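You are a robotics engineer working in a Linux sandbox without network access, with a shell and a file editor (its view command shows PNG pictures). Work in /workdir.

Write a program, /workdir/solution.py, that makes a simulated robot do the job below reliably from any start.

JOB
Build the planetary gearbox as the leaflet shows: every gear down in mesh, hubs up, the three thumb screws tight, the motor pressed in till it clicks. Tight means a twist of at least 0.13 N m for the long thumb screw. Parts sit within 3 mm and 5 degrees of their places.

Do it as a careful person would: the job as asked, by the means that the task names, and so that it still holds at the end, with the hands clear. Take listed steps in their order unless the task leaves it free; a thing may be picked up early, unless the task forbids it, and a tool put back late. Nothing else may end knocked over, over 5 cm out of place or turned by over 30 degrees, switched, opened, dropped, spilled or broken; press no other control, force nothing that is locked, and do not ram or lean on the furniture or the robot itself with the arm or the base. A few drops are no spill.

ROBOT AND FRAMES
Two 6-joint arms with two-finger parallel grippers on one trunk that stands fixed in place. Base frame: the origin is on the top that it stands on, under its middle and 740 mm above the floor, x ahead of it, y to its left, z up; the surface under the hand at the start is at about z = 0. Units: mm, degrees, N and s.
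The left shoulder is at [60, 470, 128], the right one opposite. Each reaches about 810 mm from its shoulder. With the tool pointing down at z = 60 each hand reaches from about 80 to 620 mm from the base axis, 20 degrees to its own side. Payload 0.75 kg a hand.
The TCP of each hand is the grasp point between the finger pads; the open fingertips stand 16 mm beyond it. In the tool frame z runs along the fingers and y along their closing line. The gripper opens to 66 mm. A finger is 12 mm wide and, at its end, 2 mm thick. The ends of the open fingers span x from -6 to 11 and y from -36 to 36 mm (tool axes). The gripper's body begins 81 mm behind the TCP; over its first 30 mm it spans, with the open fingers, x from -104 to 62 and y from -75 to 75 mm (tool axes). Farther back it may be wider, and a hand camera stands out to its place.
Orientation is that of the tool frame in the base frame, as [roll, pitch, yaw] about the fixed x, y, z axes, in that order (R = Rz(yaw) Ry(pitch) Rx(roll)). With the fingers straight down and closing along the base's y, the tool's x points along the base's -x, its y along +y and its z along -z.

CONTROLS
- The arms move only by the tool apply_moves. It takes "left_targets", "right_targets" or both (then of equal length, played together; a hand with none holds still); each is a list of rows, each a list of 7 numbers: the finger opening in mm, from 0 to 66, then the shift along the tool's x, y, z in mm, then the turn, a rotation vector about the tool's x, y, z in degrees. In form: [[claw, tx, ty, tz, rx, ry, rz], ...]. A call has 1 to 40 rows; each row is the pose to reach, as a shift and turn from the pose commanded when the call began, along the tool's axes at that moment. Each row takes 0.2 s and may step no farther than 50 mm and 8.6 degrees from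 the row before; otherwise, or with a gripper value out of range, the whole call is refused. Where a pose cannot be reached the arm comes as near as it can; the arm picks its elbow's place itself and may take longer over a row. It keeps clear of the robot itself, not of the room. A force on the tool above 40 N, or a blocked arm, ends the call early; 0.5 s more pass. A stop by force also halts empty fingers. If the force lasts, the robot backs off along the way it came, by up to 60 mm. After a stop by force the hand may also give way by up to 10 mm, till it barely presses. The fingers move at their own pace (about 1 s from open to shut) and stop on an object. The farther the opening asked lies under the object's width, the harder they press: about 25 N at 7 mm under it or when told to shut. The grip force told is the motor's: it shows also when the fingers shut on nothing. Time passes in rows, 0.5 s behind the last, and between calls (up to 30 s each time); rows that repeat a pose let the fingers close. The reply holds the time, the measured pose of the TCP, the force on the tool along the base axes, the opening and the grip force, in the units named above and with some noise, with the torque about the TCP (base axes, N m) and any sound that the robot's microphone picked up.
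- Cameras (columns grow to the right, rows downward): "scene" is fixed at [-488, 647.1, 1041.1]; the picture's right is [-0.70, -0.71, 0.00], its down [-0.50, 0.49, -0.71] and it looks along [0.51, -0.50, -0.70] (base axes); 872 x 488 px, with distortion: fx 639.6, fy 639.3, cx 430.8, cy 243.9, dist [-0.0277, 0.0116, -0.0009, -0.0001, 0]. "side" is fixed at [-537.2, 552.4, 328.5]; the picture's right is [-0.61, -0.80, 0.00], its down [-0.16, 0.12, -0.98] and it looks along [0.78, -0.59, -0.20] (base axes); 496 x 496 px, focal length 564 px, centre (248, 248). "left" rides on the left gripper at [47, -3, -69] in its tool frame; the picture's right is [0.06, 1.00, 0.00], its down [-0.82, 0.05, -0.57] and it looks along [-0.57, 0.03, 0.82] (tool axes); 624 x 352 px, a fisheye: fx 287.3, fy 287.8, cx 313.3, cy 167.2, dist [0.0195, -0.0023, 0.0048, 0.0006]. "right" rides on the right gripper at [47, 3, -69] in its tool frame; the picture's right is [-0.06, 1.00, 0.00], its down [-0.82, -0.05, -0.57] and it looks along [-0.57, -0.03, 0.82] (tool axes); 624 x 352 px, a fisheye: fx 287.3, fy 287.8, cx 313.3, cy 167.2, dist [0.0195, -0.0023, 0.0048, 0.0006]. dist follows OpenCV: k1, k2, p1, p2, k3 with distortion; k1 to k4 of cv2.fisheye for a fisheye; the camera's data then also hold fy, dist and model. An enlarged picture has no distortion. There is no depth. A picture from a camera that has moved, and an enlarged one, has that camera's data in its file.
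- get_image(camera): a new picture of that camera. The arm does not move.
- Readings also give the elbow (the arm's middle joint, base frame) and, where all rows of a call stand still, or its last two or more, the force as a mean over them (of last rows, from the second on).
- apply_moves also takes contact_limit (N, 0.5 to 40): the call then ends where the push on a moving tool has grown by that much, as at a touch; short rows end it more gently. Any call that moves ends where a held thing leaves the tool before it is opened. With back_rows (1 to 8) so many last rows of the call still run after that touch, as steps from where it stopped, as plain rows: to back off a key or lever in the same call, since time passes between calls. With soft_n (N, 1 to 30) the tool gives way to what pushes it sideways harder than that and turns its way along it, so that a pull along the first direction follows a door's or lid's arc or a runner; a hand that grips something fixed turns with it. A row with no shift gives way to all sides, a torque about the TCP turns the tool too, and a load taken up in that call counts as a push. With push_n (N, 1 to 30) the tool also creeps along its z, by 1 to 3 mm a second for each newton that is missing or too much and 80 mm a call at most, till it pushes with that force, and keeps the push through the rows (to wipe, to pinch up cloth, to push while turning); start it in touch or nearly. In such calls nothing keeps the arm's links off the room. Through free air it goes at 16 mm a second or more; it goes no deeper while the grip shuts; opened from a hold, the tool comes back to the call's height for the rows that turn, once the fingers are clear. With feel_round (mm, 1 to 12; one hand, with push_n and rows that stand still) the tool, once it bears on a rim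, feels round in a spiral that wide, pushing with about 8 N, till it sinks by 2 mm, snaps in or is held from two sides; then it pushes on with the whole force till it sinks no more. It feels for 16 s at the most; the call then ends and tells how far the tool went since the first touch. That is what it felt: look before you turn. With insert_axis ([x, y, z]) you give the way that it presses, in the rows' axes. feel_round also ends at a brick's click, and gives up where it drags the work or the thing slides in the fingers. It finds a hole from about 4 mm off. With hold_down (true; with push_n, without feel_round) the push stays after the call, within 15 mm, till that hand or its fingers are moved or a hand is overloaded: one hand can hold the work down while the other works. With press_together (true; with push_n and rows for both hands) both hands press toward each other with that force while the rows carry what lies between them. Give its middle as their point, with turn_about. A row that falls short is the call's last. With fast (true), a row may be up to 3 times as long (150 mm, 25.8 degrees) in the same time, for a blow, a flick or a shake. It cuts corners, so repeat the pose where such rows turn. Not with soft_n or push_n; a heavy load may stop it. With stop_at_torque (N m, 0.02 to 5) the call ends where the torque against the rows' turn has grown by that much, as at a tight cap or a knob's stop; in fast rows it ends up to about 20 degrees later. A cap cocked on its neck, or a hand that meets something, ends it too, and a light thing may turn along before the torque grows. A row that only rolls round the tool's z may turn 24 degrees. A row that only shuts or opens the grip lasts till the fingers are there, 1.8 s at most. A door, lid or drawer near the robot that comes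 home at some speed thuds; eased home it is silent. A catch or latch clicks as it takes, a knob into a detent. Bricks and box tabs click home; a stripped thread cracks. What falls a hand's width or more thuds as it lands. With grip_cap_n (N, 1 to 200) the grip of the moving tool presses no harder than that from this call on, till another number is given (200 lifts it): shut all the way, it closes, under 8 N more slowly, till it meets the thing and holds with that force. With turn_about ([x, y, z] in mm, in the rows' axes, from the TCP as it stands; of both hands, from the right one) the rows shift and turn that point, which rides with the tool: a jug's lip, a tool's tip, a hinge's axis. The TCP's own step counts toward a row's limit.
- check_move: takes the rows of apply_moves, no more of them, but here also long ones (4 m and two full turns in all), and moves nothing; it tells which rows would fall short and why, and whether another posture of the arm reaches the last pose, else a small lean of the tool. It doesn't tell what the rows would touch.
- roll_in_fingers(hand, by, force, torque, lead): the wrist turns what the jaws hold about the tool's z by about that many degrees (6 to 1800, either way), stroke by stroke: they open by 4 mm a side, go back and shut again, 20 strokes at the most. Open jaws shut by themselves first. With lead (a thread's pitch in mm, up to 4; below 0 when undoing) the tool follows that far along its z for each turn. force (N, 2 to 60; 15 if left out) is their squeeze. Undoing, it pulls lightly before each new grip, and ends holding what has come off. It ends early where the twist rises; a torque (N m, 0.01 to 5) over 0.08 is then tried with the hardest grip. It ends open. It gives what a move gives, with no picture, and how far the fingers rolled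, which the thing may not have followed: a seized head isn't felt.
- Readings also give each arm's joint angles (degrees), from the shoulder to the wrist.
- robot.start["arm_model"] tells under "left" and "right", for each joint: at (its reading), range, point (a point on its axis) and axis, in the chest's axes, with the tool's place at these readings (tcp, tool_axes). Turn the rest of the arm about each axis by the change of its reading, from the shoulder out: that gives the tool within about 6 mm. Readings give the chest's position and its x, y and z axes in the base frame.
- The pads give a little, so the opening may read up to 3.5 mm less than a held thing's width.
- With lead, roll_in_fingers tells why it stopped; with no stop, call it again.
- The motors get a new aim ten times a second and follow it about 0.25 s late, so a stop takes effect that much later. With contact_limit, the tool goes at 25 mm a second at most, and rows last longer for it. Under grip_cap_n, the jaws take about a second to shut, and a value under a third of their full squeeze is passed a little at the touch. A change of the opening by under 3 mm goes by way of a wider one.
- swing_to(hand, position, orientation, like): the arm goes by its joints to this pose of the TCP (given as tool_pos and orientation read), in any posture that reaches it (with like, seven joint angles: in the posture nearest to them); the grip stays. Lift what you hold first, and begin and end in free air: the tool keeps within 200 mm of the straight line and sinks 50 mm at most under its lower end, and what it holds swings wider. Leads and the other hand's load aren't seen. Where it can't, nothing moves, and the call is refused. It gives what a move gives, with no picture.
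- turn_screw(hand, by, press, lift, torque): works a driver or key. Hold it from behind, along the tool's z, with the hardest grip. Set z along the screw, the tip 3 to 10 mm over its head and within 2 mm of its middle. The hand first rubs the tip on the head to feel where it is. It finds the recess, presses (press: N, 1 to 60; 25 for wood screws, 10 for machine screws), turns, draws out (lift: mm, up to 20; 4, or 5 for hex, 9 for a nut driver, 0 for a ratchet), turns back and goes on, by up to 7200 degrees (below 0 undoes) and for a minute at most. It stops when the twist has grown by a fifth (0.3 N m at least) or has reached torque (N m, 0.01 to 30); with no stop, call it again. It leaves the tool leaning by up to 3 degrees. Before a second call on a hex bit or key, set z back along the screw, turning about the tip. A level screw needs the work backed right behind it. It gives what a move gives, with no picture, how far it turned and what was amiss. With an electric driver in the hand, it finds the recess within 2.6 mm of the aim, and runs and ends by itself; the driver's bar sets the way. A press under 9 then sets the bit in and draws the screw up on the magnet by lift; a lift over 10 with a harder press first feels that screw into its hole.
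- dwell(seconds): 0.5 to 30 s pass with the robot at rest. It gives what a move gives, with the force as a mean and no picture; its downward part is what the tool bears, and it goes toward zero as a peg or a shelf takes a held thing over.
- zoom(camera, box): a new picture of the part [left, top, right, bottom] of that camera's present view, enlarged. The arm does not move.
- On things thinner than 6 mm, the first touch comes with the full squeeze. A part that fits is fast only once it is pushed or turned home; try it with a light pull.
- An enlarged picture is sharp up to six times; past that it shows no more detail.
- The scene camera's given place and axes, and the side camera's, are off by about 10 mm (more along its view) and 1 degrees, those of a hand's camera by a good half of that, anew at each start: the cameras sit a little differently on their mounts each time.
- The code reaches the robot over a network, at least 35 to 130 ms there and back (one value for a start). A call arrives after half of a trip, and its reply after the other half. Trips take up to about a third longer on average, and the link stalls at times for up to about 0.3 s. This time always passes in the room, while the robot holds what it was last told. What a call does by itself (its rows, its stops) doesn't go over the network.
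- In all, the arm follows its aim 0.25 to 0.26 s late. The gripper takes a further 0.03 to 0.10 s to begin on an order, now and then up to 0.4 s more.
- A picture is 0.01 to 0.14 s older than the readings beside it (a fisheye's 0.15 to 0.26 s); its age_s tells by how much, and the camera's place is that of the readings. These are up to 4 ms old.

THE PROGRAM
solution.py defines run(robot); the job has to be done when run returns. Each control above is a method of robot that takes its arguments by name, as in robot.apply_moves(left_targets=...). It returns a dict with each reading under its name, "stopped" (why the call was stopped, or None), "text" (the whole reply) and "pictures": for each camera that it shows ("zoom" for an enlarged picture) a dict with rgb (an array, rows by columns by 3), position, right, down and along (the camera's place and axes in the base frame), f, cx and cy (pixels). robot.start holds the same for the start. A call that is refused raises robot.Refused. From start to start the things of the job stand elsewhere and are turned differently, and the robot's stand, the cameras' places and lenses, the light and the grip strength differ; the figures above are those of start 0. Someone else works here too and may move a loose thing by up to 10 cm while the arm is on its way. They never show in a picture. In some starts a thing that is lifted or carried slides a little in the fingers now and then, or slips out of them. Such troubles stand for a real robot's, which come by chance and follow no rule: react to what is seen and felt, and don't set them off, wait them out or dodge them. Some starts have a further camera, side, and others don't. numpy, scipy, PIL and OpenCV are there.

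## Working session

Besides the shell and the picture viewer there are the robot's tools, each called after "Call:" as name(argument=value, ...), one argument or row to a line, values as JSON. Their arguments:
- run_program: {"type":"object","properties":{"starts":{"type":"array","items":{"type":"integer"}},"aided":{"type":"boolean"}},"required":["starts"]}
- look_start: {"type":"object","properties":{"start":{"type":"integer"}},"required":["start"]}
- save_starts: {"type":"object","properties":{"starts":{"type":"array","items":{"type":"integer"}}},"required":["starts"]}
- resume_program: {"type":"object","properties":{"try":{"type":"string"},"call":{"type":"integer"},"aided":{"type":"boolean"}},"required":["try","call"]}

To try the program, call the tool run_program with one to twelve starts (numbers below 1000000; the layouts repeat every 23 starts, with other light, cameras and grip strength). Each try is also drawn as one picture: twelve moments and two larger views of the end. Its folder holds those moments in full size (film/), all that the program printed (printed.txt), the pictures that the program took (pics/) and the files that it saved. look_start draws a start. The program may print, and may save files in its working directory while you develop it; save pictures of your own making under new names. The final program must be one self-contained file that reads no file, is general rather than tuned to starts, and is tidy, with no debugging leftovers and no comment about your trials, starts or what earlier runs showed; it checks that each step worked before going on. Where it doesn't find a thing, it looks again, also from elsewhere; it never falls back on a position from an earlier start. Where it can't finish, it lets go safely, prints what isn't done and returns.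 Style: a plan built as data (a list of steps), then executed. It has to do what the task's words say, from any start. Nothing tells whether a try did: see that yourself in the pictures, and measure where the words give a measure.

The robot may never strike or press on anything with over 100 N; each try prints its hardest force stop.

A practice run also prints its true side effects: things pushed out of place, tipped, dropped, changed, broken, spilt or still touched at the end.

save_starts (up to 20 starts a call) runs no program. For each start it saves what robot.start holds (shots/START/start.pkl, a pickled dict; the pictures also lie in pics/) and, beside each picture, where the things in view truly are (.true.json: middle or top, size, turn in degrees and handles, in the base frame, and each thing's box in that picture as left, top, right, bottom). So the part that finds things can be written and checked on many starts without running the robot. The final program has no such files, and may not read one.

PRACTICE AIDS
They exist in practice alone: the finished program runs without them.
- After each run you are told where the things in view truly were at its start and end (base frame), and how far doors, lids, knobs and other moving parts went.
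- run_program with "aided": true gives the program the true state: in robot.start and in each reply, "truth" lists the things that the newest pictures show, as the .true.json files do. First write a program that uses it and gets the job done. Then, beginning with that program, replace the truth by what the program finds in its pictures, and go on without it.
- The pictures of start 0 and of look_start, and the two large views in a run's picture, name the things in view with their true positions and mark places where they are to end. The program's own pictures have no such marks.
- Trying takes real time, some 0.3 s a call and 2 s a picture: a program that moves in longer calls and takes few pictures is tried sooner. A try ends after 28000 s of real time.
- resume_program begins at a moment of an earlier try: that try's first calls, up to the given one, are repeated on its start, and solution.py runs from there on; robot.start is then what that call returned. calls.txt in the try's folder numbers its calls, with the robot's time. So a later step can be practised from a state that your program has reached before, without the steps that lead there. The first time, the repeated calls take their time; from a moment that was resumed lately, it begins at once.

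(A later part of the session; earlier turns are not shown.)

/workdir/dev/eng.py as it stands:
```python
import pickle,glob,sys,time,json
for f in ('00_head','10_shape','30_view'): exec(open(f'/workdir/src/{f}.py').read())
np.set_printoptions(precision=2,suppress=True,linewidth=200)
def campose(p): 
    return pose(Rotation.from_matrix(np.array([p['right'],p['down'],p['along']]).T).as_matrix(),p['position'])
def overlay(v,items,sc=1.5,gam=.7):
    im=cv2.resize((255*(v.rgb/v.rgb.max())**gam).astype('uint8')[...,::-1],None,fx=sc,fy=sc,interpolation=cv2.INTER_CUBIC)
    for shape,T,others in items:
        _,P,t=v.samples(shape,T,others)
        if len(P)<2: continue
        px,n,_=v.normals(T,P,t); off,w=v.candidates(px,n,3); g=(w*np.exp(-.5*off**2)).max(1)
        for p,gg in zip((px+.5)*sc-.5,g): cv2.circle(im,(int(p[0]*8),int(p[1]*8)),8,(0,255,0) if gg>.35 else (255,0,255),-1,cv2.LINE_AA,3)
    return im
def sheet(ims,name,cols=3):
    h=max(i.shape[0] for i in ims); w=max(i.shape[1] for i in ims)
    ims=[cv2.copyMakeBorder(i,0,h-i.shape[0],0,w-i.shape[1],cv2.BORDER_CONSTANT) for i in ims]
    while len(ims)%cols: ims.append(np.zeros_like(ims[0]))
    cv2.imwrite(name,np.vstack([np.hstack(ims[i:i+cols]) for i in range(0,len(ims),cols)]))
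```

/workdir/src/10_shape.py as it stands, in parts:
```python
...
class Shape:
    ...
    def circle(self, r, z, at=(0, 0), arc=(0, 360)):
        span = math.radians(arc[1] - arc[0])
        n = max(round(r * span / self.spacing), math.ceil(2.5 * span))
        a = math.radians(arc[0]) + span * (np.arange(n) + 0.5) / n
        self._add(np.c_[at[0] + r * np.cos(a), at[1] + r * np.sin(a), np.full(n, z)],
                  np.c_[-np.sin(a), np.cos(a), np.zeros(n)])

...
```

```bash
cd /workdir; cat dev/models.py dev/metro.py; cat dev/dims.json; cat solution.py | tail -n 120
```

```text
COLOURS={}
THIRDS=(0,120,240)
D={
'stand':dict(px=65,py=70,pz=10,pc=5,R=58,zd=35,boss=18,zb=40,pock=15,pock2=14.2,zp2=39.2,zf=36,hole=7.2,L=48,cb=6,cb2=5.3,zc=32,th=3.5),
'ring':dict(R=42,root=38.6,L=48,leg=8,H=28,z0=20,cb=6,cb2=5.3,zc2=27.2,zc=25,th=3.5,zl=3),
'bearing':dict(R=14,Rc=13.4,zc=7.4,H=8,so=12,si=8,bc=6.6,b=6.05,z0=0.6),
'carrier':dict(R=29,t=5,L=24,pin=3,pt=2,hp=15,hp2=13.5,hc=8,hc2=6.5),
'planet':dict(hub=7,H=17,bc=3.6,b=3.15,zb=16.5,root=9,zt=8,tip=13.2,tw=.45,mid=11.5,mw=1.25,zm=6,zl=2),
'sun':dict(hub=7,H=30,bc=4,b=2.7,zb=28.5,root=9,zt=8,tip=13.4,tw=.45,mid=11.5,mw=1.25,zm=6,zl=2),
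'lid':dict(L=48,zp=37,zp0=31,h=3.6,mid=37.5,leg=8,fo=24.5,fm=22.6,fi=21.5,H=45,zi=43.5,c=11.5,cx=56.5,cy=3,dx=54.5,dy=6.5),
'motor':dict(a=21,c=17,at=20.5,ct=16.8,z1=-.6,z2=-8,z3=-32,z4=-40,h=15.5,hr=3,cr=4.3),
'screw':dict(R=8.7,z1=-14,sh=3,z2=-20,L=-107),
}
def stand(d):
    s=Shape(2.0,360)
    px,py,c=d['px'],d['py'],d['pc']
    for sg in (-1,1):
        s.line([sg*px,c-py,d['pz']],[sg*px,py-c,d['pz']]); s.line([c-px,sg*py,d['pz']],[px-c,sg*py,d['pz']])
    s.circle(d['R'],d['zd']); s.tube(d['R'],d['zd']-4,d['zd'],bore=d['hole'],sides=False)
    s.spacing=1.2
    s.circle(d['boss'],d['zb']); s.circle(d['boss'],d['zd']); s.circle(d['pock'],d['zb']);s.circle(d['pock2'],d['zf']); s.circle(d['hole'],d['zf'])
    s.tube(d['boss'],d['zd'],d['zb']-.8,bore=d['pock2'],sides=False)
    for a in THIRDS:
        at=polar(d['L'],a); s.circle(d['cb'],d['zd'],at)
    return s
def ring(d):
    s=Shape(1.3,120)
    s.tube(d['R'],d['z0'],d['H'],bore=d['root'],sides=False)
    for a in THIRDS:
        at=polar(d['L'],a)
        s.circle(d['R'],d['H'],arc=(a+8,a+112)); s.circle(d['R'],d['z0'],arc=(a+8,a+112))
        s.circle(d['leg'],d['H'],at,arc=(a-135,a+135)); s.circle(d['cb'],d['H'],at); s.circle(d['leg'],d['zl'],at)
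        s.circle(d['cb2'],d['zc2'],at)
        s.tube(d['leg'],d['zl'],d['H']-1,at=at)
    for a in range(5,360,10): s.circle(d['root'],d['H'],arc=(a-2,a+2))
    return s
def bearing(d):
    s=Shape(1.0)
    for r,z in ((d['R'],d['zc']),(d['Rc'],d['H']),(d['so'],d['H']),(d['si'],d['H']),(d['bc'],d['H']),(d['b'],d['zc']),(d['R'],d['z0'])): s.circle(r,z)
    s.tube(d['R'],0,d['zc'],bore=d['b'])
    return s
def carrier(d):
    s=Shape(1.2,120)
    s.circle(d['R'],0); s.circle(d['R'],-d['t']); s.tube(d['R'],-d['t'],0,sides=False)
    s.spacing=.7
    for at,h,h2 in [(polar(d['L'],a+60),d['hp'],d['hp2']) for a in THIRDS]+[((0,0),d['hc'],d['hc2'])]:
        s.circle(d['pt'],h,at); s.circle(d['pin'],h2,at); s.tube(d['pin'],0,h2,at=at)
    return s
def gear(d):
    s=Shape(.6,30)
    s.circle(d['hub'],d['H']); s.circle(d['bc'],d['H']); s.circle(d['b'],d['zb']); s.circle(d['hub'],d['zt'])
    s.tube(d['hub'],d['zt'],d['H']-.5,bore=d['b']); s.tube(d['root'],0,d['zt'],sides=False)
    for a in range(0,360,30):
        T=flat(yaw=a); s.circle(d['root'],d['zt'],arc=(a+9,a+21))
        pts=[[r,sg*w,z] for sg in (-1,1) for r,w in ((8.5,1.3),(d['mid'],d['mw']),(d['tip'],d['tw'])) for z in (d['zl'],d['zm'])]
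        s.block(carry(T,pts))
        for sg in (-1,1):
            for z in (d['zm'],d['zl']): s.line(*carry(T,[[d['mid'],sg*d['mw'],z],[d['tip'],sg*d['tw'],z]]))
            s.line(*carry(T,[[d['mid'],sg*d['mw'],d['zm']],[d['root']+.5,sg*1.3,d['zm']]]))
        s.line(*carry(T,[[d['tip'],0,d['zl']],[d['tip'],0,d['zm']]]))
    return s
planet=sun=gear
def sq(a): return [(a,a),(-a,a),(-a,-a),(a,-a)]
def lid(d):
    s=Shape(1.5,360)
    c=[]
    for a in THIRDS:
        c+=[tuple(carry(flat(yaw=a),[x,y,0])[:2]) for x,y in ((d['dx'],-d['dy']),(d['cx'],-d['cy']),(d['cx'],d['cy']),(d['dx'],d['dy']))]+[polar(d['mid'],a+60)]
    s.outline(c,d['zp']); s.outline(c,d['zp0']); s.prism(c,d['zp0'],d['zp'])
    s.outline(sq(d['fo']),d['H']); s.outline(sq(d['fm']),d['H']); s.outline(sq(d['fi']),d['zi']); s.outline(sq(d['fo']),d['zp']);s.outline(sq(d['fi']),d['zp'])
    for a in range(0,360,90): s.prism([carry(flat(yaw=a),[x,y,0])[:2] for x in (d['fi'],d['fo']) for y in (-d['fo'],d['fo'])],d['zp'],d['zi'])
    s.spacing=1
    s.circle(d['c'],d['zp'])
    for a in THIRDS:
        at=polar(d['L'],a); s.circle(d['h'],d['zp'],at); s.tube(d['leg'],3,d['zp0'],at=at); s.circle(d['leg'],3,at)
    return s
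def octo(a,c): return [tuple(carry(flat(yaw=k),[a,y,0])[:2]) for k in range(0,360,90) for y in (-c,c)]
def motor(d):
    s=Shape(1.2,90)
    s.outline(octo(d['at'],d['ct']),0)
    for z in ('z1','z2','z3','z4'): s.outline(octo(d['a'],d['c']),d[z])
    s.prism(octo(d['a'],d['c']),d['z4'],d['z1'])
    s.spacing=.7
    s.circle(d['cr'],0)
    for at in sq(d['h']): s.circle(d['hr'],0,at)
    return s
exec(open('/workdir/dev/eng.py').read()); exec(open('/workdir/dev/models.py').read())
name=sys.argv[1]; fixed=sys.argv[2].split(',')
try: D.update({k:{**D[k],**v} for k,v in json.load(open('dev/dims.json')).items()})
except FileNotFoundError: pass
d=dict(D[name]); build=globals()[name]
for a in sys.argv[3:]: k,v=a.split('='); d[k]=float(v)
views=[]
for st in (1,2):
    tr={}
    for t in json.load(open(f'shots/{st}/pics/000_scene.true.json'))['things']: tr.setdefault(t['name'].split()[0],[]).append(t)
    key={'stand':[('stand','gearbox',0,0)],'ring':[('ring','orange',1,9)],'bearing':[('bearing','wide',0,9)],'carrier':[('blue','blue',0,42),('green','green',0,34)],'planet':[('planet','yellow',0,9)],'sun':[('sun','red',0,9)],'lid':[('lid','grey',0,9)],'motor':[('motor','grey',0,75)]}[name]
    for fn,k,i,z in key:
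        t=tr[k][i]; W=flat(*t['centre'][:2],z,t['yaw']+90)
        if name in('ring','lid'): W=W@flat(-8)
        if name=='motor': W=W@flat(-5,-115)
        fs=glob.glob(f'runs/007_start{st}/h_{fn}?.pkl')+glob.glob(f'runs/007_start{st}/s[cd]_{fn}.pkl')
        if name=='stand': fs+=glob.glob(f'runs/007_start{st}/st_[LR][0247].pkl')
        for f in sorted(fs):
            p=pickle.load(open(f,'rb')); v=View(p); T=inv(campose(p))@W; s=build(d)
            hand='T' in p
            yaws=np.arange(0,30,5) if s.period==30 else (-6,-3,0,3,6)
            gs=[]
            for k2 in ((.9,.93,.96,1,1.04,1.08,1.12) if hand else (.98,1,1.02)):
                for y in yaws:
                    G=T@flat(yaw=y); G[:3,3]*=k2; gs.append(G)
            cov=spread(15,3 if hand else 1,5 if s.period else .01)
            fits=[v.fit(s,T@flat(yaw=yaw_of(inv(T)@G)) if 0 else G,cov,reaches=(12,7,4,3)) for G in v.slide(s,gs,130,step=3,keep=5)]
            b=max(fits,key=lambda f:f.score); views.append([f,v,b.T,b.score,T,cov])
sc=np.array([x[3] for x in views]); print([(x[0][14:-4],round(x[3],2)) for x in views])
views=[x for x in views if x[3]>.6*sc.max()]
keys=[k for k in d if k not in fixed]; d0=dict(d)
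for it,width in enumerate([3,3,2.5,2,2,1.5,1.5,1.2,1,1,.8,.8,.8]):
    s=build(d); ss=[build({**d,k:d[k]+1e-5}) for k in keys]; n=len(keys)
    H=np.zeros((n+6*len(views),)*2); g=np.zeros(len(H)); H[:n,:n]=np.eye(n)/.3**2; g[:n]=0
    for j,x in enumerate(views):
        v,T=x[1],x[2]; idx,P,t=v.samples(s,T,()); px,nn,_=v.normals(T,P,t); off,w=v.candidates(px,nn,8); J=v.slopes(T,P,nn)
        eye=inv(T)[:3,3]; Jd=np.array([(((q.edges(eye)[0][idx]-P)/1e-5)*J[:,:3]).sum(1) if len(q.edges(eye)[0])==len(s.edges(eye)[0]) else np.zeros(len(P)) for q in ss]).T
        near=w*np.exp(-.5*(off/width)**2); tot=near.sum(1); tr_=1/(tot+.15)/width**2
        A=np.zeros((len(P),len(H))); A[:,:n]=Jd; A[:,n+6*j:n+6*j+6]=J
        H+=A.T@(A*(tr_*tot)[:,None]); g+=A.T@(tr_*(near*off).sum(1))
        K=inv(x[5]); H[n+6*j:n+6*j+6,n+6*j:n+6*j+6]+=K
        x[3]=(w*np.exp(-.5*off**2)).max(1).mean()
    dx=np.linalg.solve(H,g)*1.3
    for i,k in enumerate(keys): d[k]+=dx[i]
    for j,x in enumerate(views): x[2]=x[2]@twist(dx[n+6*j:n+6*j+6])
sd=np.sqrt(np.diag(inv(H)))
print({k:(round(float(d[k]),2),round(float(sd[i]),2)) for i,k in enumerate(keys)})
print([(x[0][14:-4],round(float(x[3]),2),round(float(norm(x[2][:3,3])/norm(x[4][:3,3])),3)) for x in views])
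try: al=json.load(open('dev/dims.json'))
except FileNotFoundError: al={}
al[name]={k:round(float(v),3) for k,v in d.items()}; json.dump(al,open('dev/dims.json','w'))
s=build(d); hv=[x for x in views if 'h_' in x[0] or 'st_' in x[0]]; fv=[x for x in views if x not in hv]
sheet([overlay(x[1],[(s,x[2],())],sc=700/x[1].size[1])[:,max(0,int((x[1].size[0]/x[1].size[1]-1)*350)):][:,:700] for x in hv[:1]+hv[-1:]+fv[:1]],f'view/o_{name}.png')
{"ring": {"R": 42.489, "root": 38.248, "L": 48.0, "leg": 7.932, "H": 28.0, "z0": 19.587, "cb": 6.012, "cb2": 5.183, "zc2": 27.332, "zc": 25.0, "th": 3.5, "zl": 3.208}, "stand": {"px": 64.916, "py": 69.883, "pz": 12.542, "pc": 5.0, "R": 56.775, "zd": 34.738, "boss": 18.741, "zb": 40.0, "pock": 14.11, "pock2": 15.136, "zp2": 39.2, "zf": 36.387, "hole": 7.952, "L": 48.0, "cb": 5.303, "cb2": 5.3, "zc": 32.0, "th": 3.5}, "bearing": {"R": 14.0, "Rc": 13.463, "zc": 7.541, "H": 8.0, "so": 11.925, "si": 8.012, "bc": 6.47, "b": 5.931, "z0": 0.493}, "carrier": {"R": 28.889, "t": 5.385, "L": 24.0, "pin": 3.008, "pt": 2.098, "hp": 15.4, "hp2": 14.037, "hc": 8.401, "hc2": 7.007}, "planet": {"hub": 7.234, "H": 17.0, "bc": 3.055, "b": 3.056, "zb": 16.866, "root": 9.238, "zt": 8.558, "tip": 13.2, "tw": 0.475, "mid": 10.9, "mw": 1.548, "zm": 6.825, "zl": 1.981}, "sun": {"hub": 7.359, "H": 30.0, "bc": 4.081, "b": 2.682, "zb": 28.796, "root": 9.436, "zt": 8.485, "tip": 13.4, "tw": 0.52, "mid": 10.668, "mw": 1.634, "zm": 5.903, "zl": 1.114}, "lid": {"L": 48.0, "zp": 34.569, "zp0": 27.222, "h": 3.284, "mid": 37.104, "leg": 7.992, "fo": 24.364, "fm": 22.506, "fi": 21.302, "H": 45.0, "zi": 43.765, "c": 11.391, "cx": 56.155, "cy": 2.945, "dx": 53.02, "dy": 6.834}, "motor": {"a": 21.005, "c": 16.617, "at": 21.014, "ct": 16.561, "z1": -0.019, "z2": -7.848, "z3": -31.509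, "z4": -39.595, "h": 15.5, "hr": 2.702, "cr": 4.381}}        for a,p,d in zip(s.ax,s.pt,q-s.at):
            A.append(T[:3,:3]@a); P.append(T[:3,:3]@p+T[:3,3])
            R=expm(a*d); T=T@pose(R,p-R@p)
        T=T@s.T0
        if not jac: return T
        A=np.array(A);P=np.array(P)
        return T,np.vstack([np.cross(A,T[:3,3]-P).T,A.T])
    def ik(s,T,q):
        q=q.copy()
        for _ in range(40):
            C,J=s.fk(q,True)
            e=np.r_[T[:3,3]-C[:3,3],logm(T[:3,:3]@C[:3,:3].T)]
            d=np.linalg.solve(J,e); n=np.abs(d).max()
            q+=d*min(1,0.3/max(n,1e-12))
            if n<1e-7: break
        return q
class Arm:
    def __init__(s, robot, side):
        s.r=robot; s.side=side; s.last=robot.start; s.w=66.; s.k=Kin(robot.start,side); s.log=[]
        s.C=pose(down(),s.p)
    @property
    def p(s): return np.array(s.last[s.side+'_tool_pos'])
    @property
    def R(s): return rot(s.last[s.side+'_orientation'])
    @property
    def T(s): return pose(s.R,s.p)
    @property
    def qr(s): return np.radians(s.last[s.side+'_joint angles'])[J6]
    @property
    def q(s): return s.k.ik(s.T,s.qr)
    def send(s,Ts,**k):
        rows=[]
        for T in Ts:
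            D=inv(s.C)@T; rows.append([float(v) for v in [s.w,*D[:3,3],*np.degrees(logm(D[:3,:3]))]])
        s.last=s.r.apply_moves(**{s.side+'_targets':rows}, **k); s.C=Ts[-1]; s.rec(); return s.last
    def rec(s,tag=''):
        s.log.append(dict(tag=tag,C=s.C.copy(),**{k:v for k,v in s.last.items() if k not in('pictures','text')}))
    def go(s,p,R,step=40,hold=0,**k):
        d=np.array(p)-s.C[:3,3]; rv=logm(R@s.C[:3,:3].T)
        n=max(1,int(math.ceil(max(np.linalg.norm(d)/step,np.degrees(np.linalg.norm(rv))/8))))
        Ts=[pose(expm(rv*i/n)@s.C[:3,:3],s.C[:3,3]+d*i/n) for i in range(1,n+1)]
        return s.send(Ts+[Ts[-1]]*hold,**k)
    def swing(s,p,R):
        s.last=s.r.swing_to(hand=s.side,position=[float(v) for v in p],orientation=[float(v) for v in Rot.from_matrix(R).as_euler('xyz',degrees=True)]); s.C=pose(R,p); s.rec('swing')
    def tau(s):
        J=s.k.fk(s.q,True)[1]; l=s.last
        return J.T@np.r_[np.array(l[s.side+'_contact_force'])/1000,l[s.side+'_torque']]
    def show(s,tag=''):
        l=s.last; qc=s.k.ik(s.C,s.qr)
        print(tag,l['t'],s.p,'qc',np.degrees(qc),'c-q',np.degrees(qc-s.q),'tau',s.tau(),l['stopped'])
    def shot(s,name,box):
        r=s.r.zoom(camera=s.side,box=box); p=dict(r['pictures']['zoom']); p['T']=s.T; p['q']=s.qr; p['C']=s.C; p['width']=s.last[s.side+'_width']
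        pickle.dump(p,open(name+'.pkl','wb')); return p
def fish(c,u,v):
    r=math.hypot(u,v); t=math.atan(r); k=c['dist']; td=t*(1+k[0]*t**2+k[1]*t**4+k[2]*t**6+k[3]*t**8); s=td/max(r,1e-9)
    return c['cx']+c['f']*u*s, c['cy']+c['fy']*v*s
def handcam(robot,a):
    c=robot.start['pictures'][a.side]
    T0=pose(rot(robot.start[a.side+'_orientation']),robot.start[a.side+'_tool_pos'])
    return inv(T0)@pose(np.array([c['right'],c['down'],c['along']]).T,c['position'])
def peek(robot,a,name,P,half):
    c=robot.start['pictures'][a.side]; x=inv(a.T@handcam(robot,a))@np.r_[P,1]
    u,v,h=x[0]/x[2],x[1]/x[2],half/x[2]
    l=fish(c,u-h,v); r=fish(c,u+h,v); y=(l[1]+r[1])/2
    box=[l[0],y-10,r[0],y+10]
    try: p=a.shot(name,[float(b) for b in box])
    except robot.Refused as e: print(name,'refused',box,e); return
    cv2.imwrite(name+'.png',p['rgb'][...,::-1])
def scene(robot,name,P,half,cam='scene'):
    c=robot.start['pictures'][cam]; x=np.array([c['right'],c['down'],c['along']])@(np.array(P)-c['position'])
    u=c['cx']+c['f']*x[0]/x[2]; v=c['cy']+c['f']*x[1]/x[2]; h=half*c['f']/x[2]
    try: p=dict(robot.zoom(camera=cam,box=[u-h,v-h,u+h,v+h])['pictures']['zoom'])
    except robot.Refused as e: print(name,'refused',e); return
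    pickle.dump(p,open(name+'.pkl','wb')); cv2.imwrite(name+'.png',p['rgb'][...,::-1])
def run(robot):
    rng=np.random.default_rng(1)
    tr={}
    for t in robot.start['truth']: tr.setdefault(t['name'].split()[0],[]).append(np.array(t['centre']))
    a=Arm(robot,'left'); b=Arm(robot,'right')
    S=tr['gearbox'][0]; lid=tr['grey'][0]; motor=lid+[0,-105,10]; motor[2]=45
    things={'stand':(S+[0,0,10],75),'bearing':(tr['wide'][0],35),'blue':(tr['blue'][0],45),'green':(tr['green'][0],45),'ring':(tr['orange'][1],60),'sun':(tr['red'][0],35),'planet':(tr['yellow'][0],35),'lid':(lid,60),'motor':(motor,50),'screw':(tr['long'][0],70)}
    b.go([330,-400,240],down())
    for n,(P,h) in things.items():
        scene(robot,'sc_'+n,P,h); scene(robot,'sd_'+n,P,h,'side')
    a.go([180,250,240],down()); a.go([S[0],0,150],down())
    for i in range(14):
        a.go([S[0],0,120-3*i],down()); a.log[-1]['tag']='desc'
        if i%3==0: peek(robot,a,'st_desc%02d'%i,S+[0,0,15],85)
    D=np.radians([.25,1.1,-.4,.3,-.3,.25])
    for name,seq in (('A',[1.5,-1.3,1.1,-1,.9,-.8,0]),('B',[1.5,1.5,-1.3,-1.3,1.1,1.1,-.9,-.9,.7,.7,-.5,-.5,0]),('C',[2.2,-1.9,1.6,-1.3,1,-.7,0])):
        for i in range(8):
            p=np.array([S[0],0,100])+rng.uniform(-3,3,3)
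            q=a.k.ik(pose(down(),p),a.qr)
            a.send([a.k.fk(q+D*s) for s in seq]); a.log[-1]['tag']=name
            if name=='B': peek(robot,a,'st_B%d'%i,S+[0,0,15],85)
    pickle.dump(a.log,open('left_log.pkl','wb'))
    for i,(d,yaw,lean) in enumerate([([0,0,140],0,0),([-30,0,120],-45,0),([0,0,120],-90,0),([0,30,160],-90,0),([-20,0,120],45,0),([-30,-30,120],0,0),([-30,30,120],0,0),([-40,0,120],0,-20),([10,0,120],0,15)]):
        a.go(np.r_[S[:2],0]+d,down(yaw,lean)); peek(robot,a,'st_L%d'%i,S+[0,0,15],90)
    a.go([150,200,160],down())
    for n,z in (('sun',75),('bearing',55),('green',85),('blue',90),('ring',85)):
        P,h=things[n]
        a.go(np.r_[P[:2],z]+[-5,0,0],down()); peek(robot,a,'h_'+n+'0',P,h*.9)
        a.go(np.r_[P[:2],z]+[0,-25,0],down(-60)); peek(robot,a,'h_'+n+'1',P,h*.9)
        a.go(np.r_[P[:2],110],down(-30))
    a.go([200,100,110],down())
    for w in (66,40,20,0):
        a.w=w; a.send([a.C]); peek(robot,a,'fingerL%d'%w,a.p+a.R[:,2]*5,50)
    a.go([200,300,220],down())
    b.go([200,-200,200],down())
    for n,z in (('planet',65),('lid',100),('motor',125),('screw',150)):
        P,h=things[n]
        b.go(np.r_[P[:2],150],down()); b.go(np.r_[P[:2],z]+[-5,0,0],down()); peek(robot,b,'h_'+n+'0',P,h*.9)
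        b.go(np.r_[P[:2],z]+[0,25,0],down(60)); peek(robot,b,'h_'+n+'1',P,h*.9)
        b.go(np.r_[P[:2],160],down(30))
    b.go([S[0],-100,160],down())
    for i,(d,yaw,lean) in enumerate([([0,0,140],0,0),([0,0,90],0,0),([-30,0,120],45,0),([0,0,120],90,0),([0,30,160],90,0),([-20,0,120],-45,0),([-30,-30,120],0,0),([-30,30,120],0,0),([-40,0,120],0,-20),([10,0,120],0,15)]):
        b.go(np.r_[S[:2],0]+d,down(yaw,lean)); peek(robot,b,'st_R%d'%i,S+[0,0,15],90)
    b.go([200,-100,130],down())
    for w in (66,40,20,0):
        b.w=w; b.send([b.C]); peek(robot,b,'fingerR%d'%w,b.p+b.R[:,2]*5,50)
```

```bash
cd /workdir; ls runs/007_start1 | head -100; ls view; cat shots/0/pics/000_scene.true.json | head -c 2500; python3 -c "
import pickle;s=pickle.load(open('shots/0/start.pkl','rb'));print(s['arm_model']['left']); print(s['text'][:1500])"
```

```text
calls.txt
film
film.png
fingerL0.pkl
fingerL0.png
fingerL20.pkl
fingerL20.png
fingerL40.pkl
fingerL40.png
fingerL66.pkl
fingerL66.png
fingerR0.pkl
fingerR0.png
fingerR20.pkl
fingerR20.png
fingerR40.pkl
fingerR40.png
fingerR66.pkl
fingerR66.png
h_bearing0.pkl
h_bearing0.png
h_bearing1.pkl
h_bearing1.png
h_blue0.pkl
h_blue0.png
h_blue1.pkl
h_blue1.png
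h_green0.pkl
h_green0.png
h_green1.pkl
h_green1.png
h_lid0.pkl
h_lid0.png
h_lid1.pkl
h_lid1.png
h_motor0.pkl
h_motor0.png
h_motor1.pkl
h_motor1.png
h_planet0.pkl
h_planet0.png
h_planet1.pkl
h_planet1.png
h_ring0.pkl
h_ring0.png
h_ring1.pkl
h_ring1.png
h_screw0.pkl
h_screw0.png
h_screw1.pkl
h_screw1.png
h_sun0.pkl
h_sun0.png
h_sun1.pkl
h_sun1.png
left_log.pkl
pics
printed.txt
sc_bearing.pkl
sc_bearing.png
sc_blue.pkl
sc_blue.png
sc_green.pkl
sc_green.png
sc_lid.pkl
sc_lid.png
sc_motor.pkl
sc_motor.png
sc_planet.pkl
sc_planet.png
sc_ring.pkl
sc_ring.png
sc_screw.pkl
sc_screw.png
sc_stand.pkl
sc_stand.png
sc_sun.pkl
sc_sun.png
sd_bearing.pkl
sd_bearing.png
sd_blue.pkl
sd_blue.png
sd_green.pkl
sd_green.png
sd_lid.pkl
sd_lid.png
sd_motor.pkl
sd_motor.png
sd_planet.pkl
sd_planet.png
sd_ring.pkl
sd_ring.png
sd_screw.pkl
sd_screw.png
sd_stand.pkl
sd_stand.png
sd_sun.pkl
sd_sun.png
solution.py
st_B0.pkl
m1.png
m2.png
o_bearing.png
o_carrier.png
o_lid.png
o_motor.png
o_planet.png
o_ring.png
o_stand.png
o_sun.png
scenes0.png
scenes1.png
scenes2.png
scenes3.png
{"time_s": 0.0, "things": [{"name": "gearbox stand", "centre": [195.0, -3.0, 20.0], "size": [140.0, 130.0, 40.0], "yaw": -95.0, "tilt": 0, "foot_top_z": [0.0, 40.0], "box": [385, 252, 472, 319]}, {"name": "wide ball bearing", "centre": [75.0, 140.0, 13.0], "size": [28.0, 28.0, 8.0], "yaw": -90.0, "tilt": 0, "foot_top_z": [9.0, 17.0], "box": [412, 346, 426, 359]}, {"name": "blue planet carrier", "centre": [95.0, 330.0, 33.0], "size": [58.0, 58.0, 48.0], "yaw": -90.0, "tilt": 0, "foot_top_z": [9.0, 57.0], "box": [318, 381, 351, 414]}, {"name": "green planet carrier", "centre": [95.0, 230.0, 29.0], "size": [58.0, 58.0, 40.0], "yaw": -90.0, "tilt": 0, "foot_top_z": [9.0, 49.0], "box": [361, 352, 392, 382]}, {"name": "orange ring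 gear", "centre": [230.0, 308.0, 23.0], "size": [99.0, 98.0, 28.0], "yaw": -90.0, "tilt": 0, "foot_top_z": [9.0, 37.0], "box": [279, 334, 333, 382]}, {"name": "yellow planet gear", "centre": [123.0, -144.0, 18.0], "size": [26.0, 26.0, 17.0], "yaw": -94.0, "tilt": 0, "foot_top_z": [9.0, 26.0], "box": [491, 260, 504, 271]}, {"name": "yellow planet gear", "centre": [119.0, -204.0, 18.0], "size": [26.0, 26.0, 17.0], "yaw": -87.0, "tilt": 0, "foot_top_z": [9.0, 26.0], "box": [509, 247, 522, 259]}, {"name": "yellow planet gear", "centre": [115.0, -264.0, 18.0], "size": [26.0, 26.0, 17.0], "yaw": -80.0, "tilt": 0, "foot_top_z": [9.0, 26.0]}, {"name": "orange ring gear", "centre": [230.0, 172.0, 23.0], "size": [99.0, 98.0, 28.0], "yaw": -90.0, "tilt": 0, "foot_top_z": [9.0, 37.0], "box": [335, 297, 385, 341]}, {"name": "yellow planet gear", "centre": [63.0, -140.0, 18.0], "size": [26.0, 26.0, 17.0], "yaw": -94.0, "tilt": 0, "foot_top_z": [9.0, 26.0]}, {"name": "yellow planet gear", "centre": [59.0, -200.0, 18.0], "size": [26.0, 26.0, 17.0], "yaw": -87.0, "tilt": 0, "foot_top_z": [9.0, 26.0], "box": [533, 264, 542, 273]}, {"name": "yellow planet gear", "centre": [55.0, -260.0, 18.0], "size": [26.0, 26.0, 17.0], "yaw": -81.0, "tilt": 0, "foot_top_z": [9.0, 26.0], "box": [548, 249, 560, 260]}, {"name": "red sun gear", "centre": [137.0, 140.0, 24.0], "size": [27.0, 27.0, 30.0], "yaw": -90.0, "tilt": 0, "foot_top_z": [9.0, 39.0], "box": [390, 324, 404, 341]}, {"name": "grey gearbox lid", "centre": [234.0, -188.0, 32.0], "size": [100.0, 94.0, 45.0], "yaw": -94.0, "tilt": 0, "foot_top_z": [9.0, 54.0], "box": [459, 212, 501, 251]}, {"name": "long thumb screw", "centre": [180.0, -363.0, 63.0], "size": [18.0, 18.0, 107.0], "yaw": -94.0, "tilt": 2, "foot_{'at': [40.15, 4.81, 0.0, 84.94, -0.19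, 91.01, 40.01], 'range': [[-175.0, 175.0], [-104.0, 70.0], [0.0, 0.0], [2.0, 178.0], [-175.0, 175.0], [-105.0, 126.0], [-175.0, 175.0]], 'point': [[60.0, 470.0, -48.0], [60.0, 470.0, 0.0], [60.0, 470.0, 0.0], [124.6, 415.5, 294.0], [277.5, 286.5, 294.8], [353.9, 222.0, 295.3], [353.0, 223.2, 190.5]], 'axis': [[0.0, 0.0, -1.0], [0.6449, 0.7643, 0.0], [0.0, 0.0, 0.0], [0.6449, 0.7643, 0.0], [-0.7643, 0.6448, -0.0043], [0.6448, 0.7643, 0.0033], [0.0081, -0.0111, 0.9999]], 'slides': [False, False, False, False, False, False, False], 'tcp': [352.3, 224.3, 95.5], 'tool_axes': [[-1.0, 0.0017, 0.0073], [0.0018, 0.9999, 0.0111], [-0.0073, 0.0111, -0.9999]]}
t: 0.0
left_tool_pos: [352.4, 224.3, 223.5]
left_orientation: [179.4, -0.4, 179.9]
left_contact_force: [-0.5, 0.5, -0.3]
left_torque: [0.01, -0.02, -0.01]
left_width: 66.0
left_grip_force: 0.0
left_joint angles: [40.2, 4.8, 0.0, 84.9, -0.2, 91.0, 40.0]
left_elbow: [125.0, 416.0, 421.9]
right_tool_pos: [395.4, -469.7, 218.2]
right_orientation: [-179.9, -0.8, -179.9]
right_contact_force: [-0.8, -1.0, 0.4]
right_torque: [-0.02, 0.0, 0.02]
right_width: 66.0
right_grip_force: 0.1
right_joint angles: [0.1, -4.0, 0.0, 96.6, -0.1, 88.3, 0.0]
right_elbow: [98.9, -469.9, 431.1]
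chest position: [-0.0, 0.0, 127.9]
chest axes: [[1.0, 0.0, 0.0], [0.0, 1.0, 0.0], [0.0, 0.0, 1.0]]
```

View /workdir/start0/pics/000_scene.png

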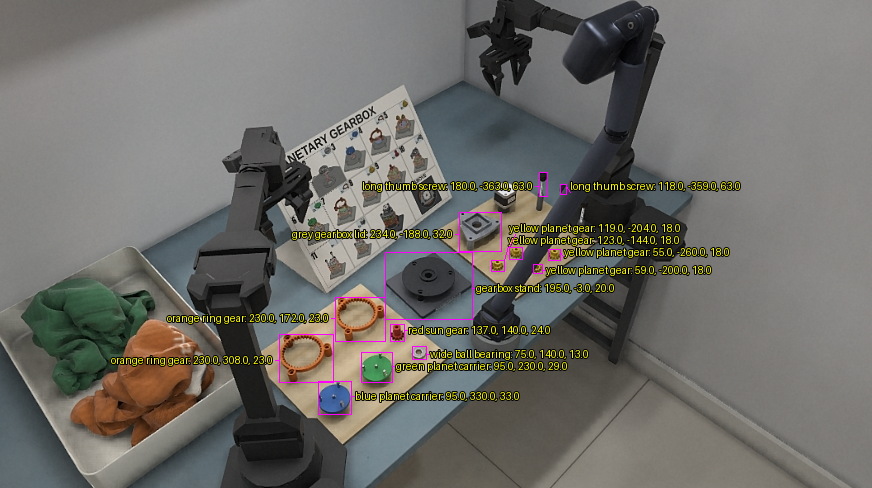

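```bash
cd /workdir; cat dev/mont.py; R=runs/007_start1; python3 dev/mont.py view/m1.png 4 0.72 $R/fingerL66.png $R/fingerL40.png $R/fingerL20.png $R/fingerL0.png $R/h_screw0.png $R/h_screw1.png $R/h_motor1.png $R/sd_screw.png; python3 dev/mont.py view/m2.png 4 0.72 $R/h_blue0.png $R/h_green1.png $R/h_ring1.png $R/h_planet1.png $R/h_sun1.png $R/h_lid1.png $R/st_L0.png $R/sd_blue.png
```

```text
import sys,cv2,numpy as np
out=sys.argv[1]; cols=int(sys.argv[2]); sc=float(sys.argv[3]); fs=sys.argv[4:]
ims=[cv2.imread(f) for f in fs]
h=max(i.shape[0] for i in ims); w=max(i.shape[1] for i in ims)
ims=[cv2.copyMakeBorder(i,0,h-i.shape[0],0,w-i.shape[1],cv2.BORDER_CONSTANT) for i in ims]
ims=[cv2.resize(i,None,fx=sc,fy=sc,interpolation=cv2.INTER_AREA if sc<1 else cv2.INTER_CUBIC) for i in ims]
for i,f in zip(ims,fs): cv2.putText(i,f.split('/')[-1][:-4],(4,14),0,0.45,(0,255,255),1)
while len(ims)%cols: ims.append(np.zeros_like(ims[0]))
cv2.imwrite(out,np.vstack([np.hstack(ims[i:i+cols]) for i in range(0,len(ims),cols)]))
```

View /workdir/view/m1.png

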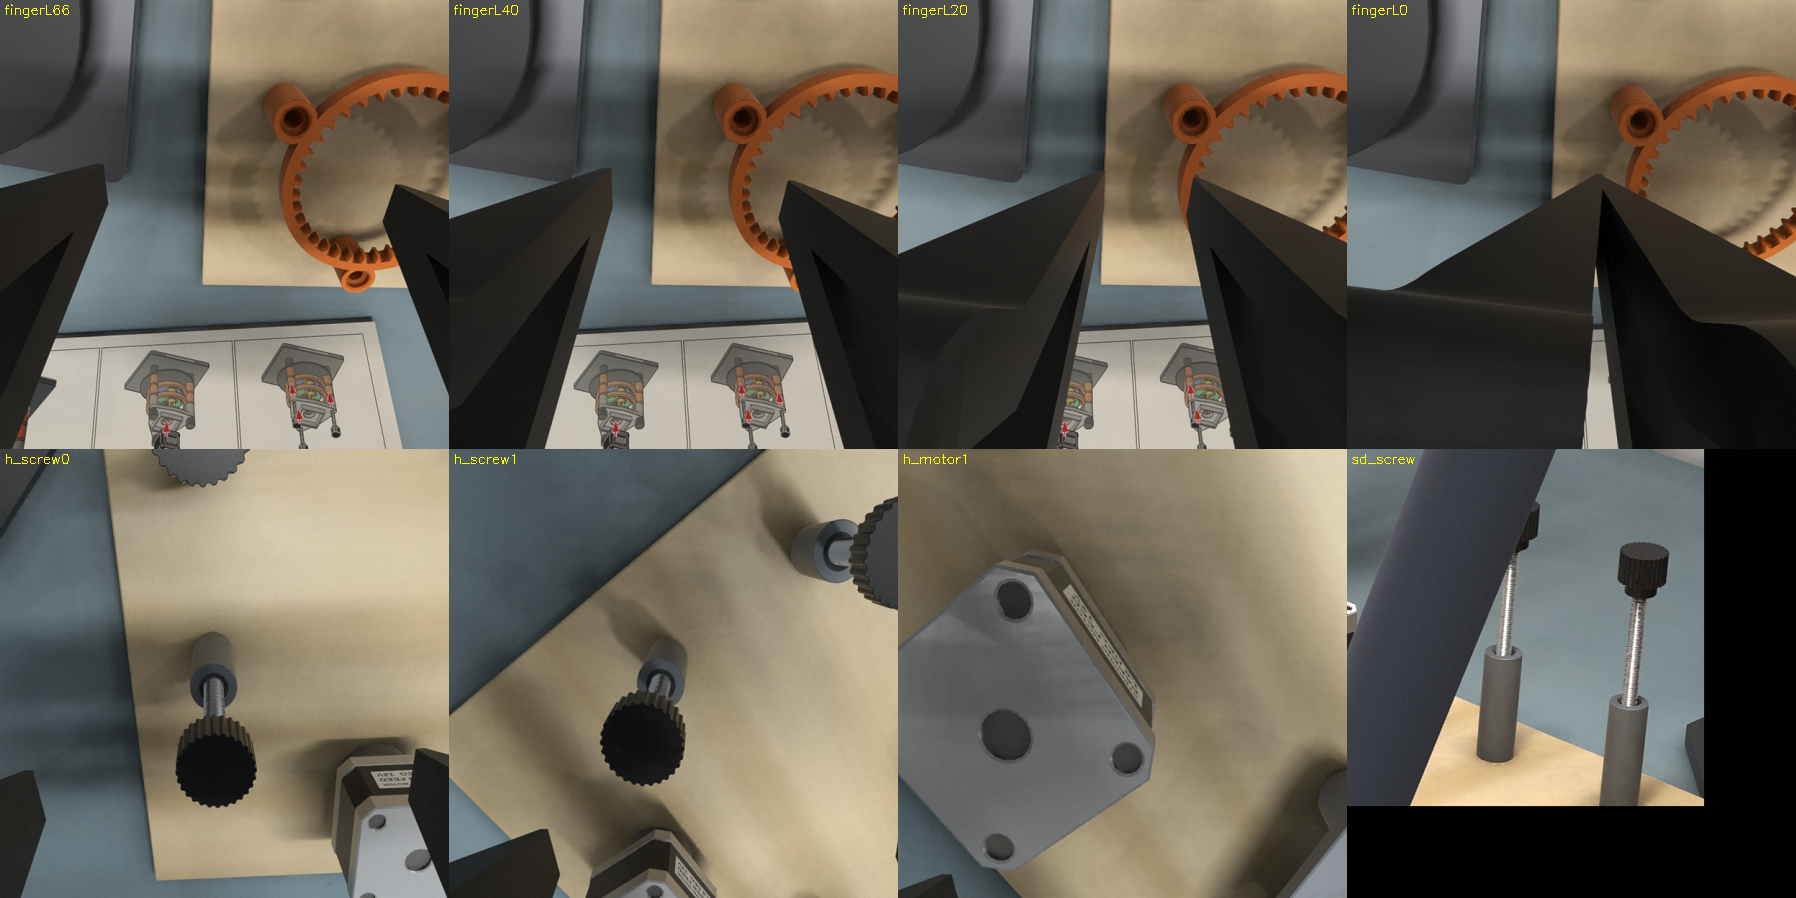

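View /workdir/view/m2.png

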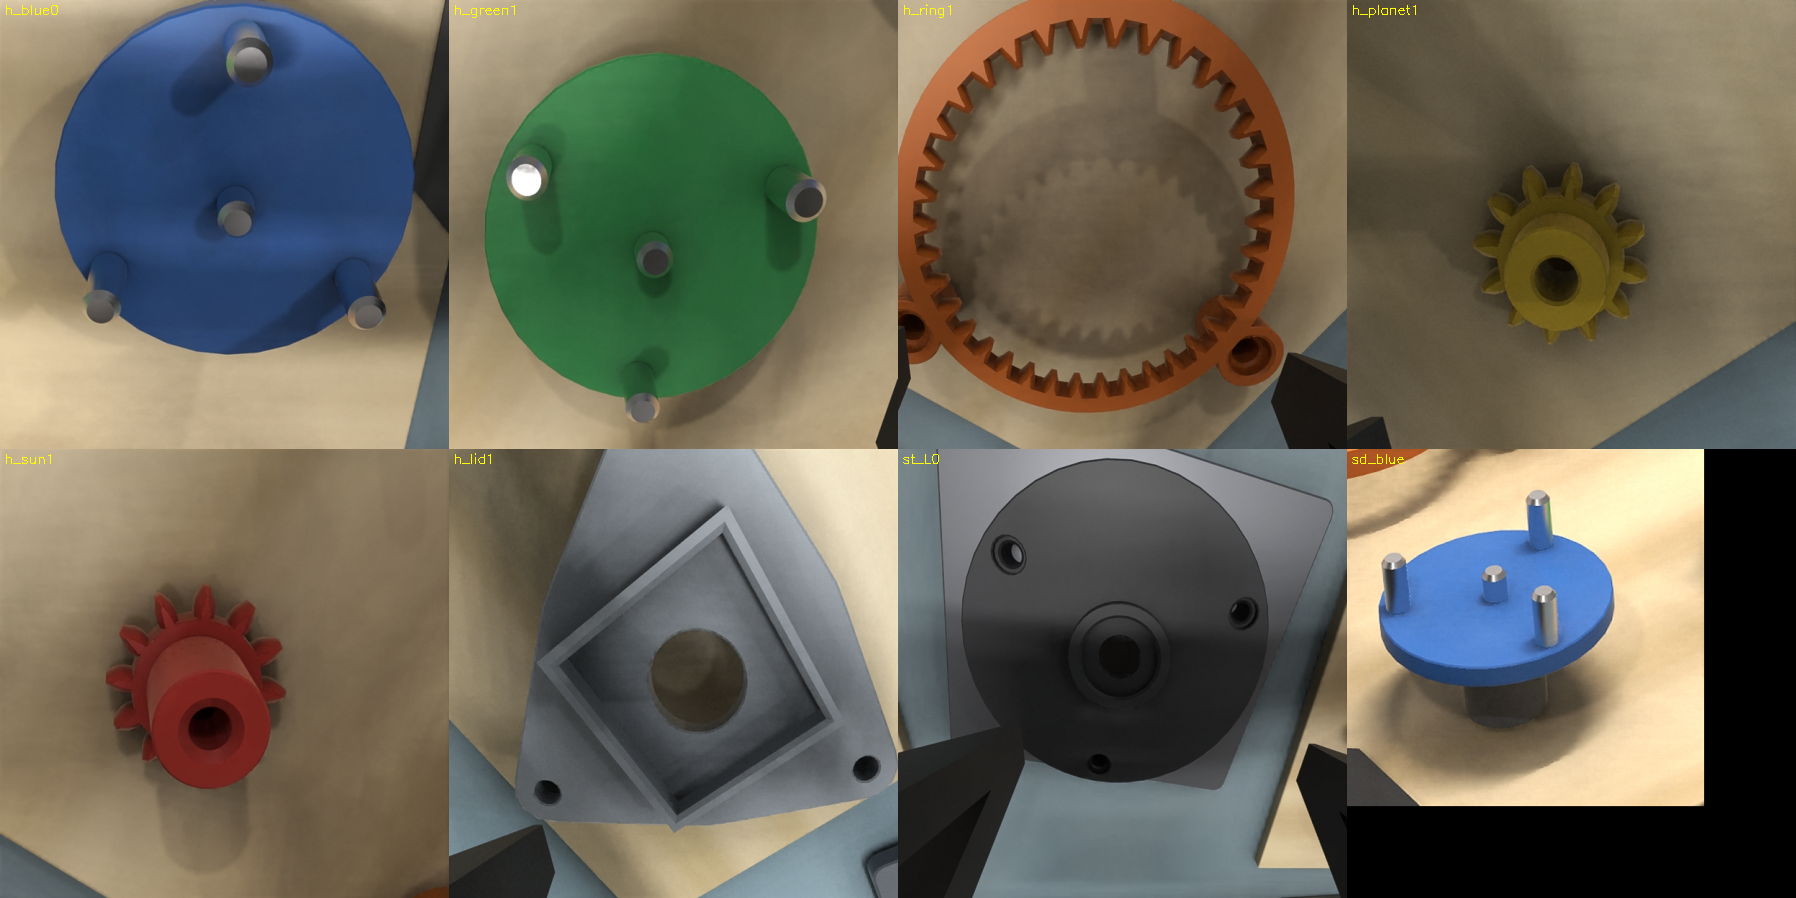

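```bash
cd /workdir; python3 - <<'E'
import re,json
s=open('dev/models.py').read()
s=s.replace("s.circle(d['pock'],d['zb']);s.circle(d['pock2'],d['zf']);","s.circle(d['pock'],d['zb']);s.circle(d['pock2'],d['zp2']);s.circle(d['pock2'],d['zf']);")
open('dev/models.py','w').write(s)
d=json.load(open('dev/dims.json')); d['stand'].update(pock=15.1,pock2=14.15,zp2=39.1); json.dump(d,open('dev/dims.json','w'))
E
R=runs/007_start1; python3 - <<'E'
import cv2,numpy as np,pickle
ims=[]
for f,box in (('runs/007_start1/st_L0.png',(200,180,420,400)),('runs/007_start2/st_R1.png',None),('runs/007_start2/sd_stand.png',(100,100,400,400)),('runs/007_start1/sc_stand.png',(140,120,360,340)),('runs/007_start2/st_L7.png',None),('runs/007_start1/st_desc12.png',None)):
    im=cv2.imread(f)
    if box: im=im[box[1]:box[3],box[0]:box[2]]
    im=cv2.resize(im,(620,620),interpolation=cv2.INTER_CUBIC)
    ims.append((255*(im/np.percentile(im,97)).clip(0,1)**.7).astype('uint8'))
cv2.imwrite('view/m1.png',np.vstack([np.hstack(ims[:3]),np.hstack(ims[3:])]))
E
```

```text
(no output)
```

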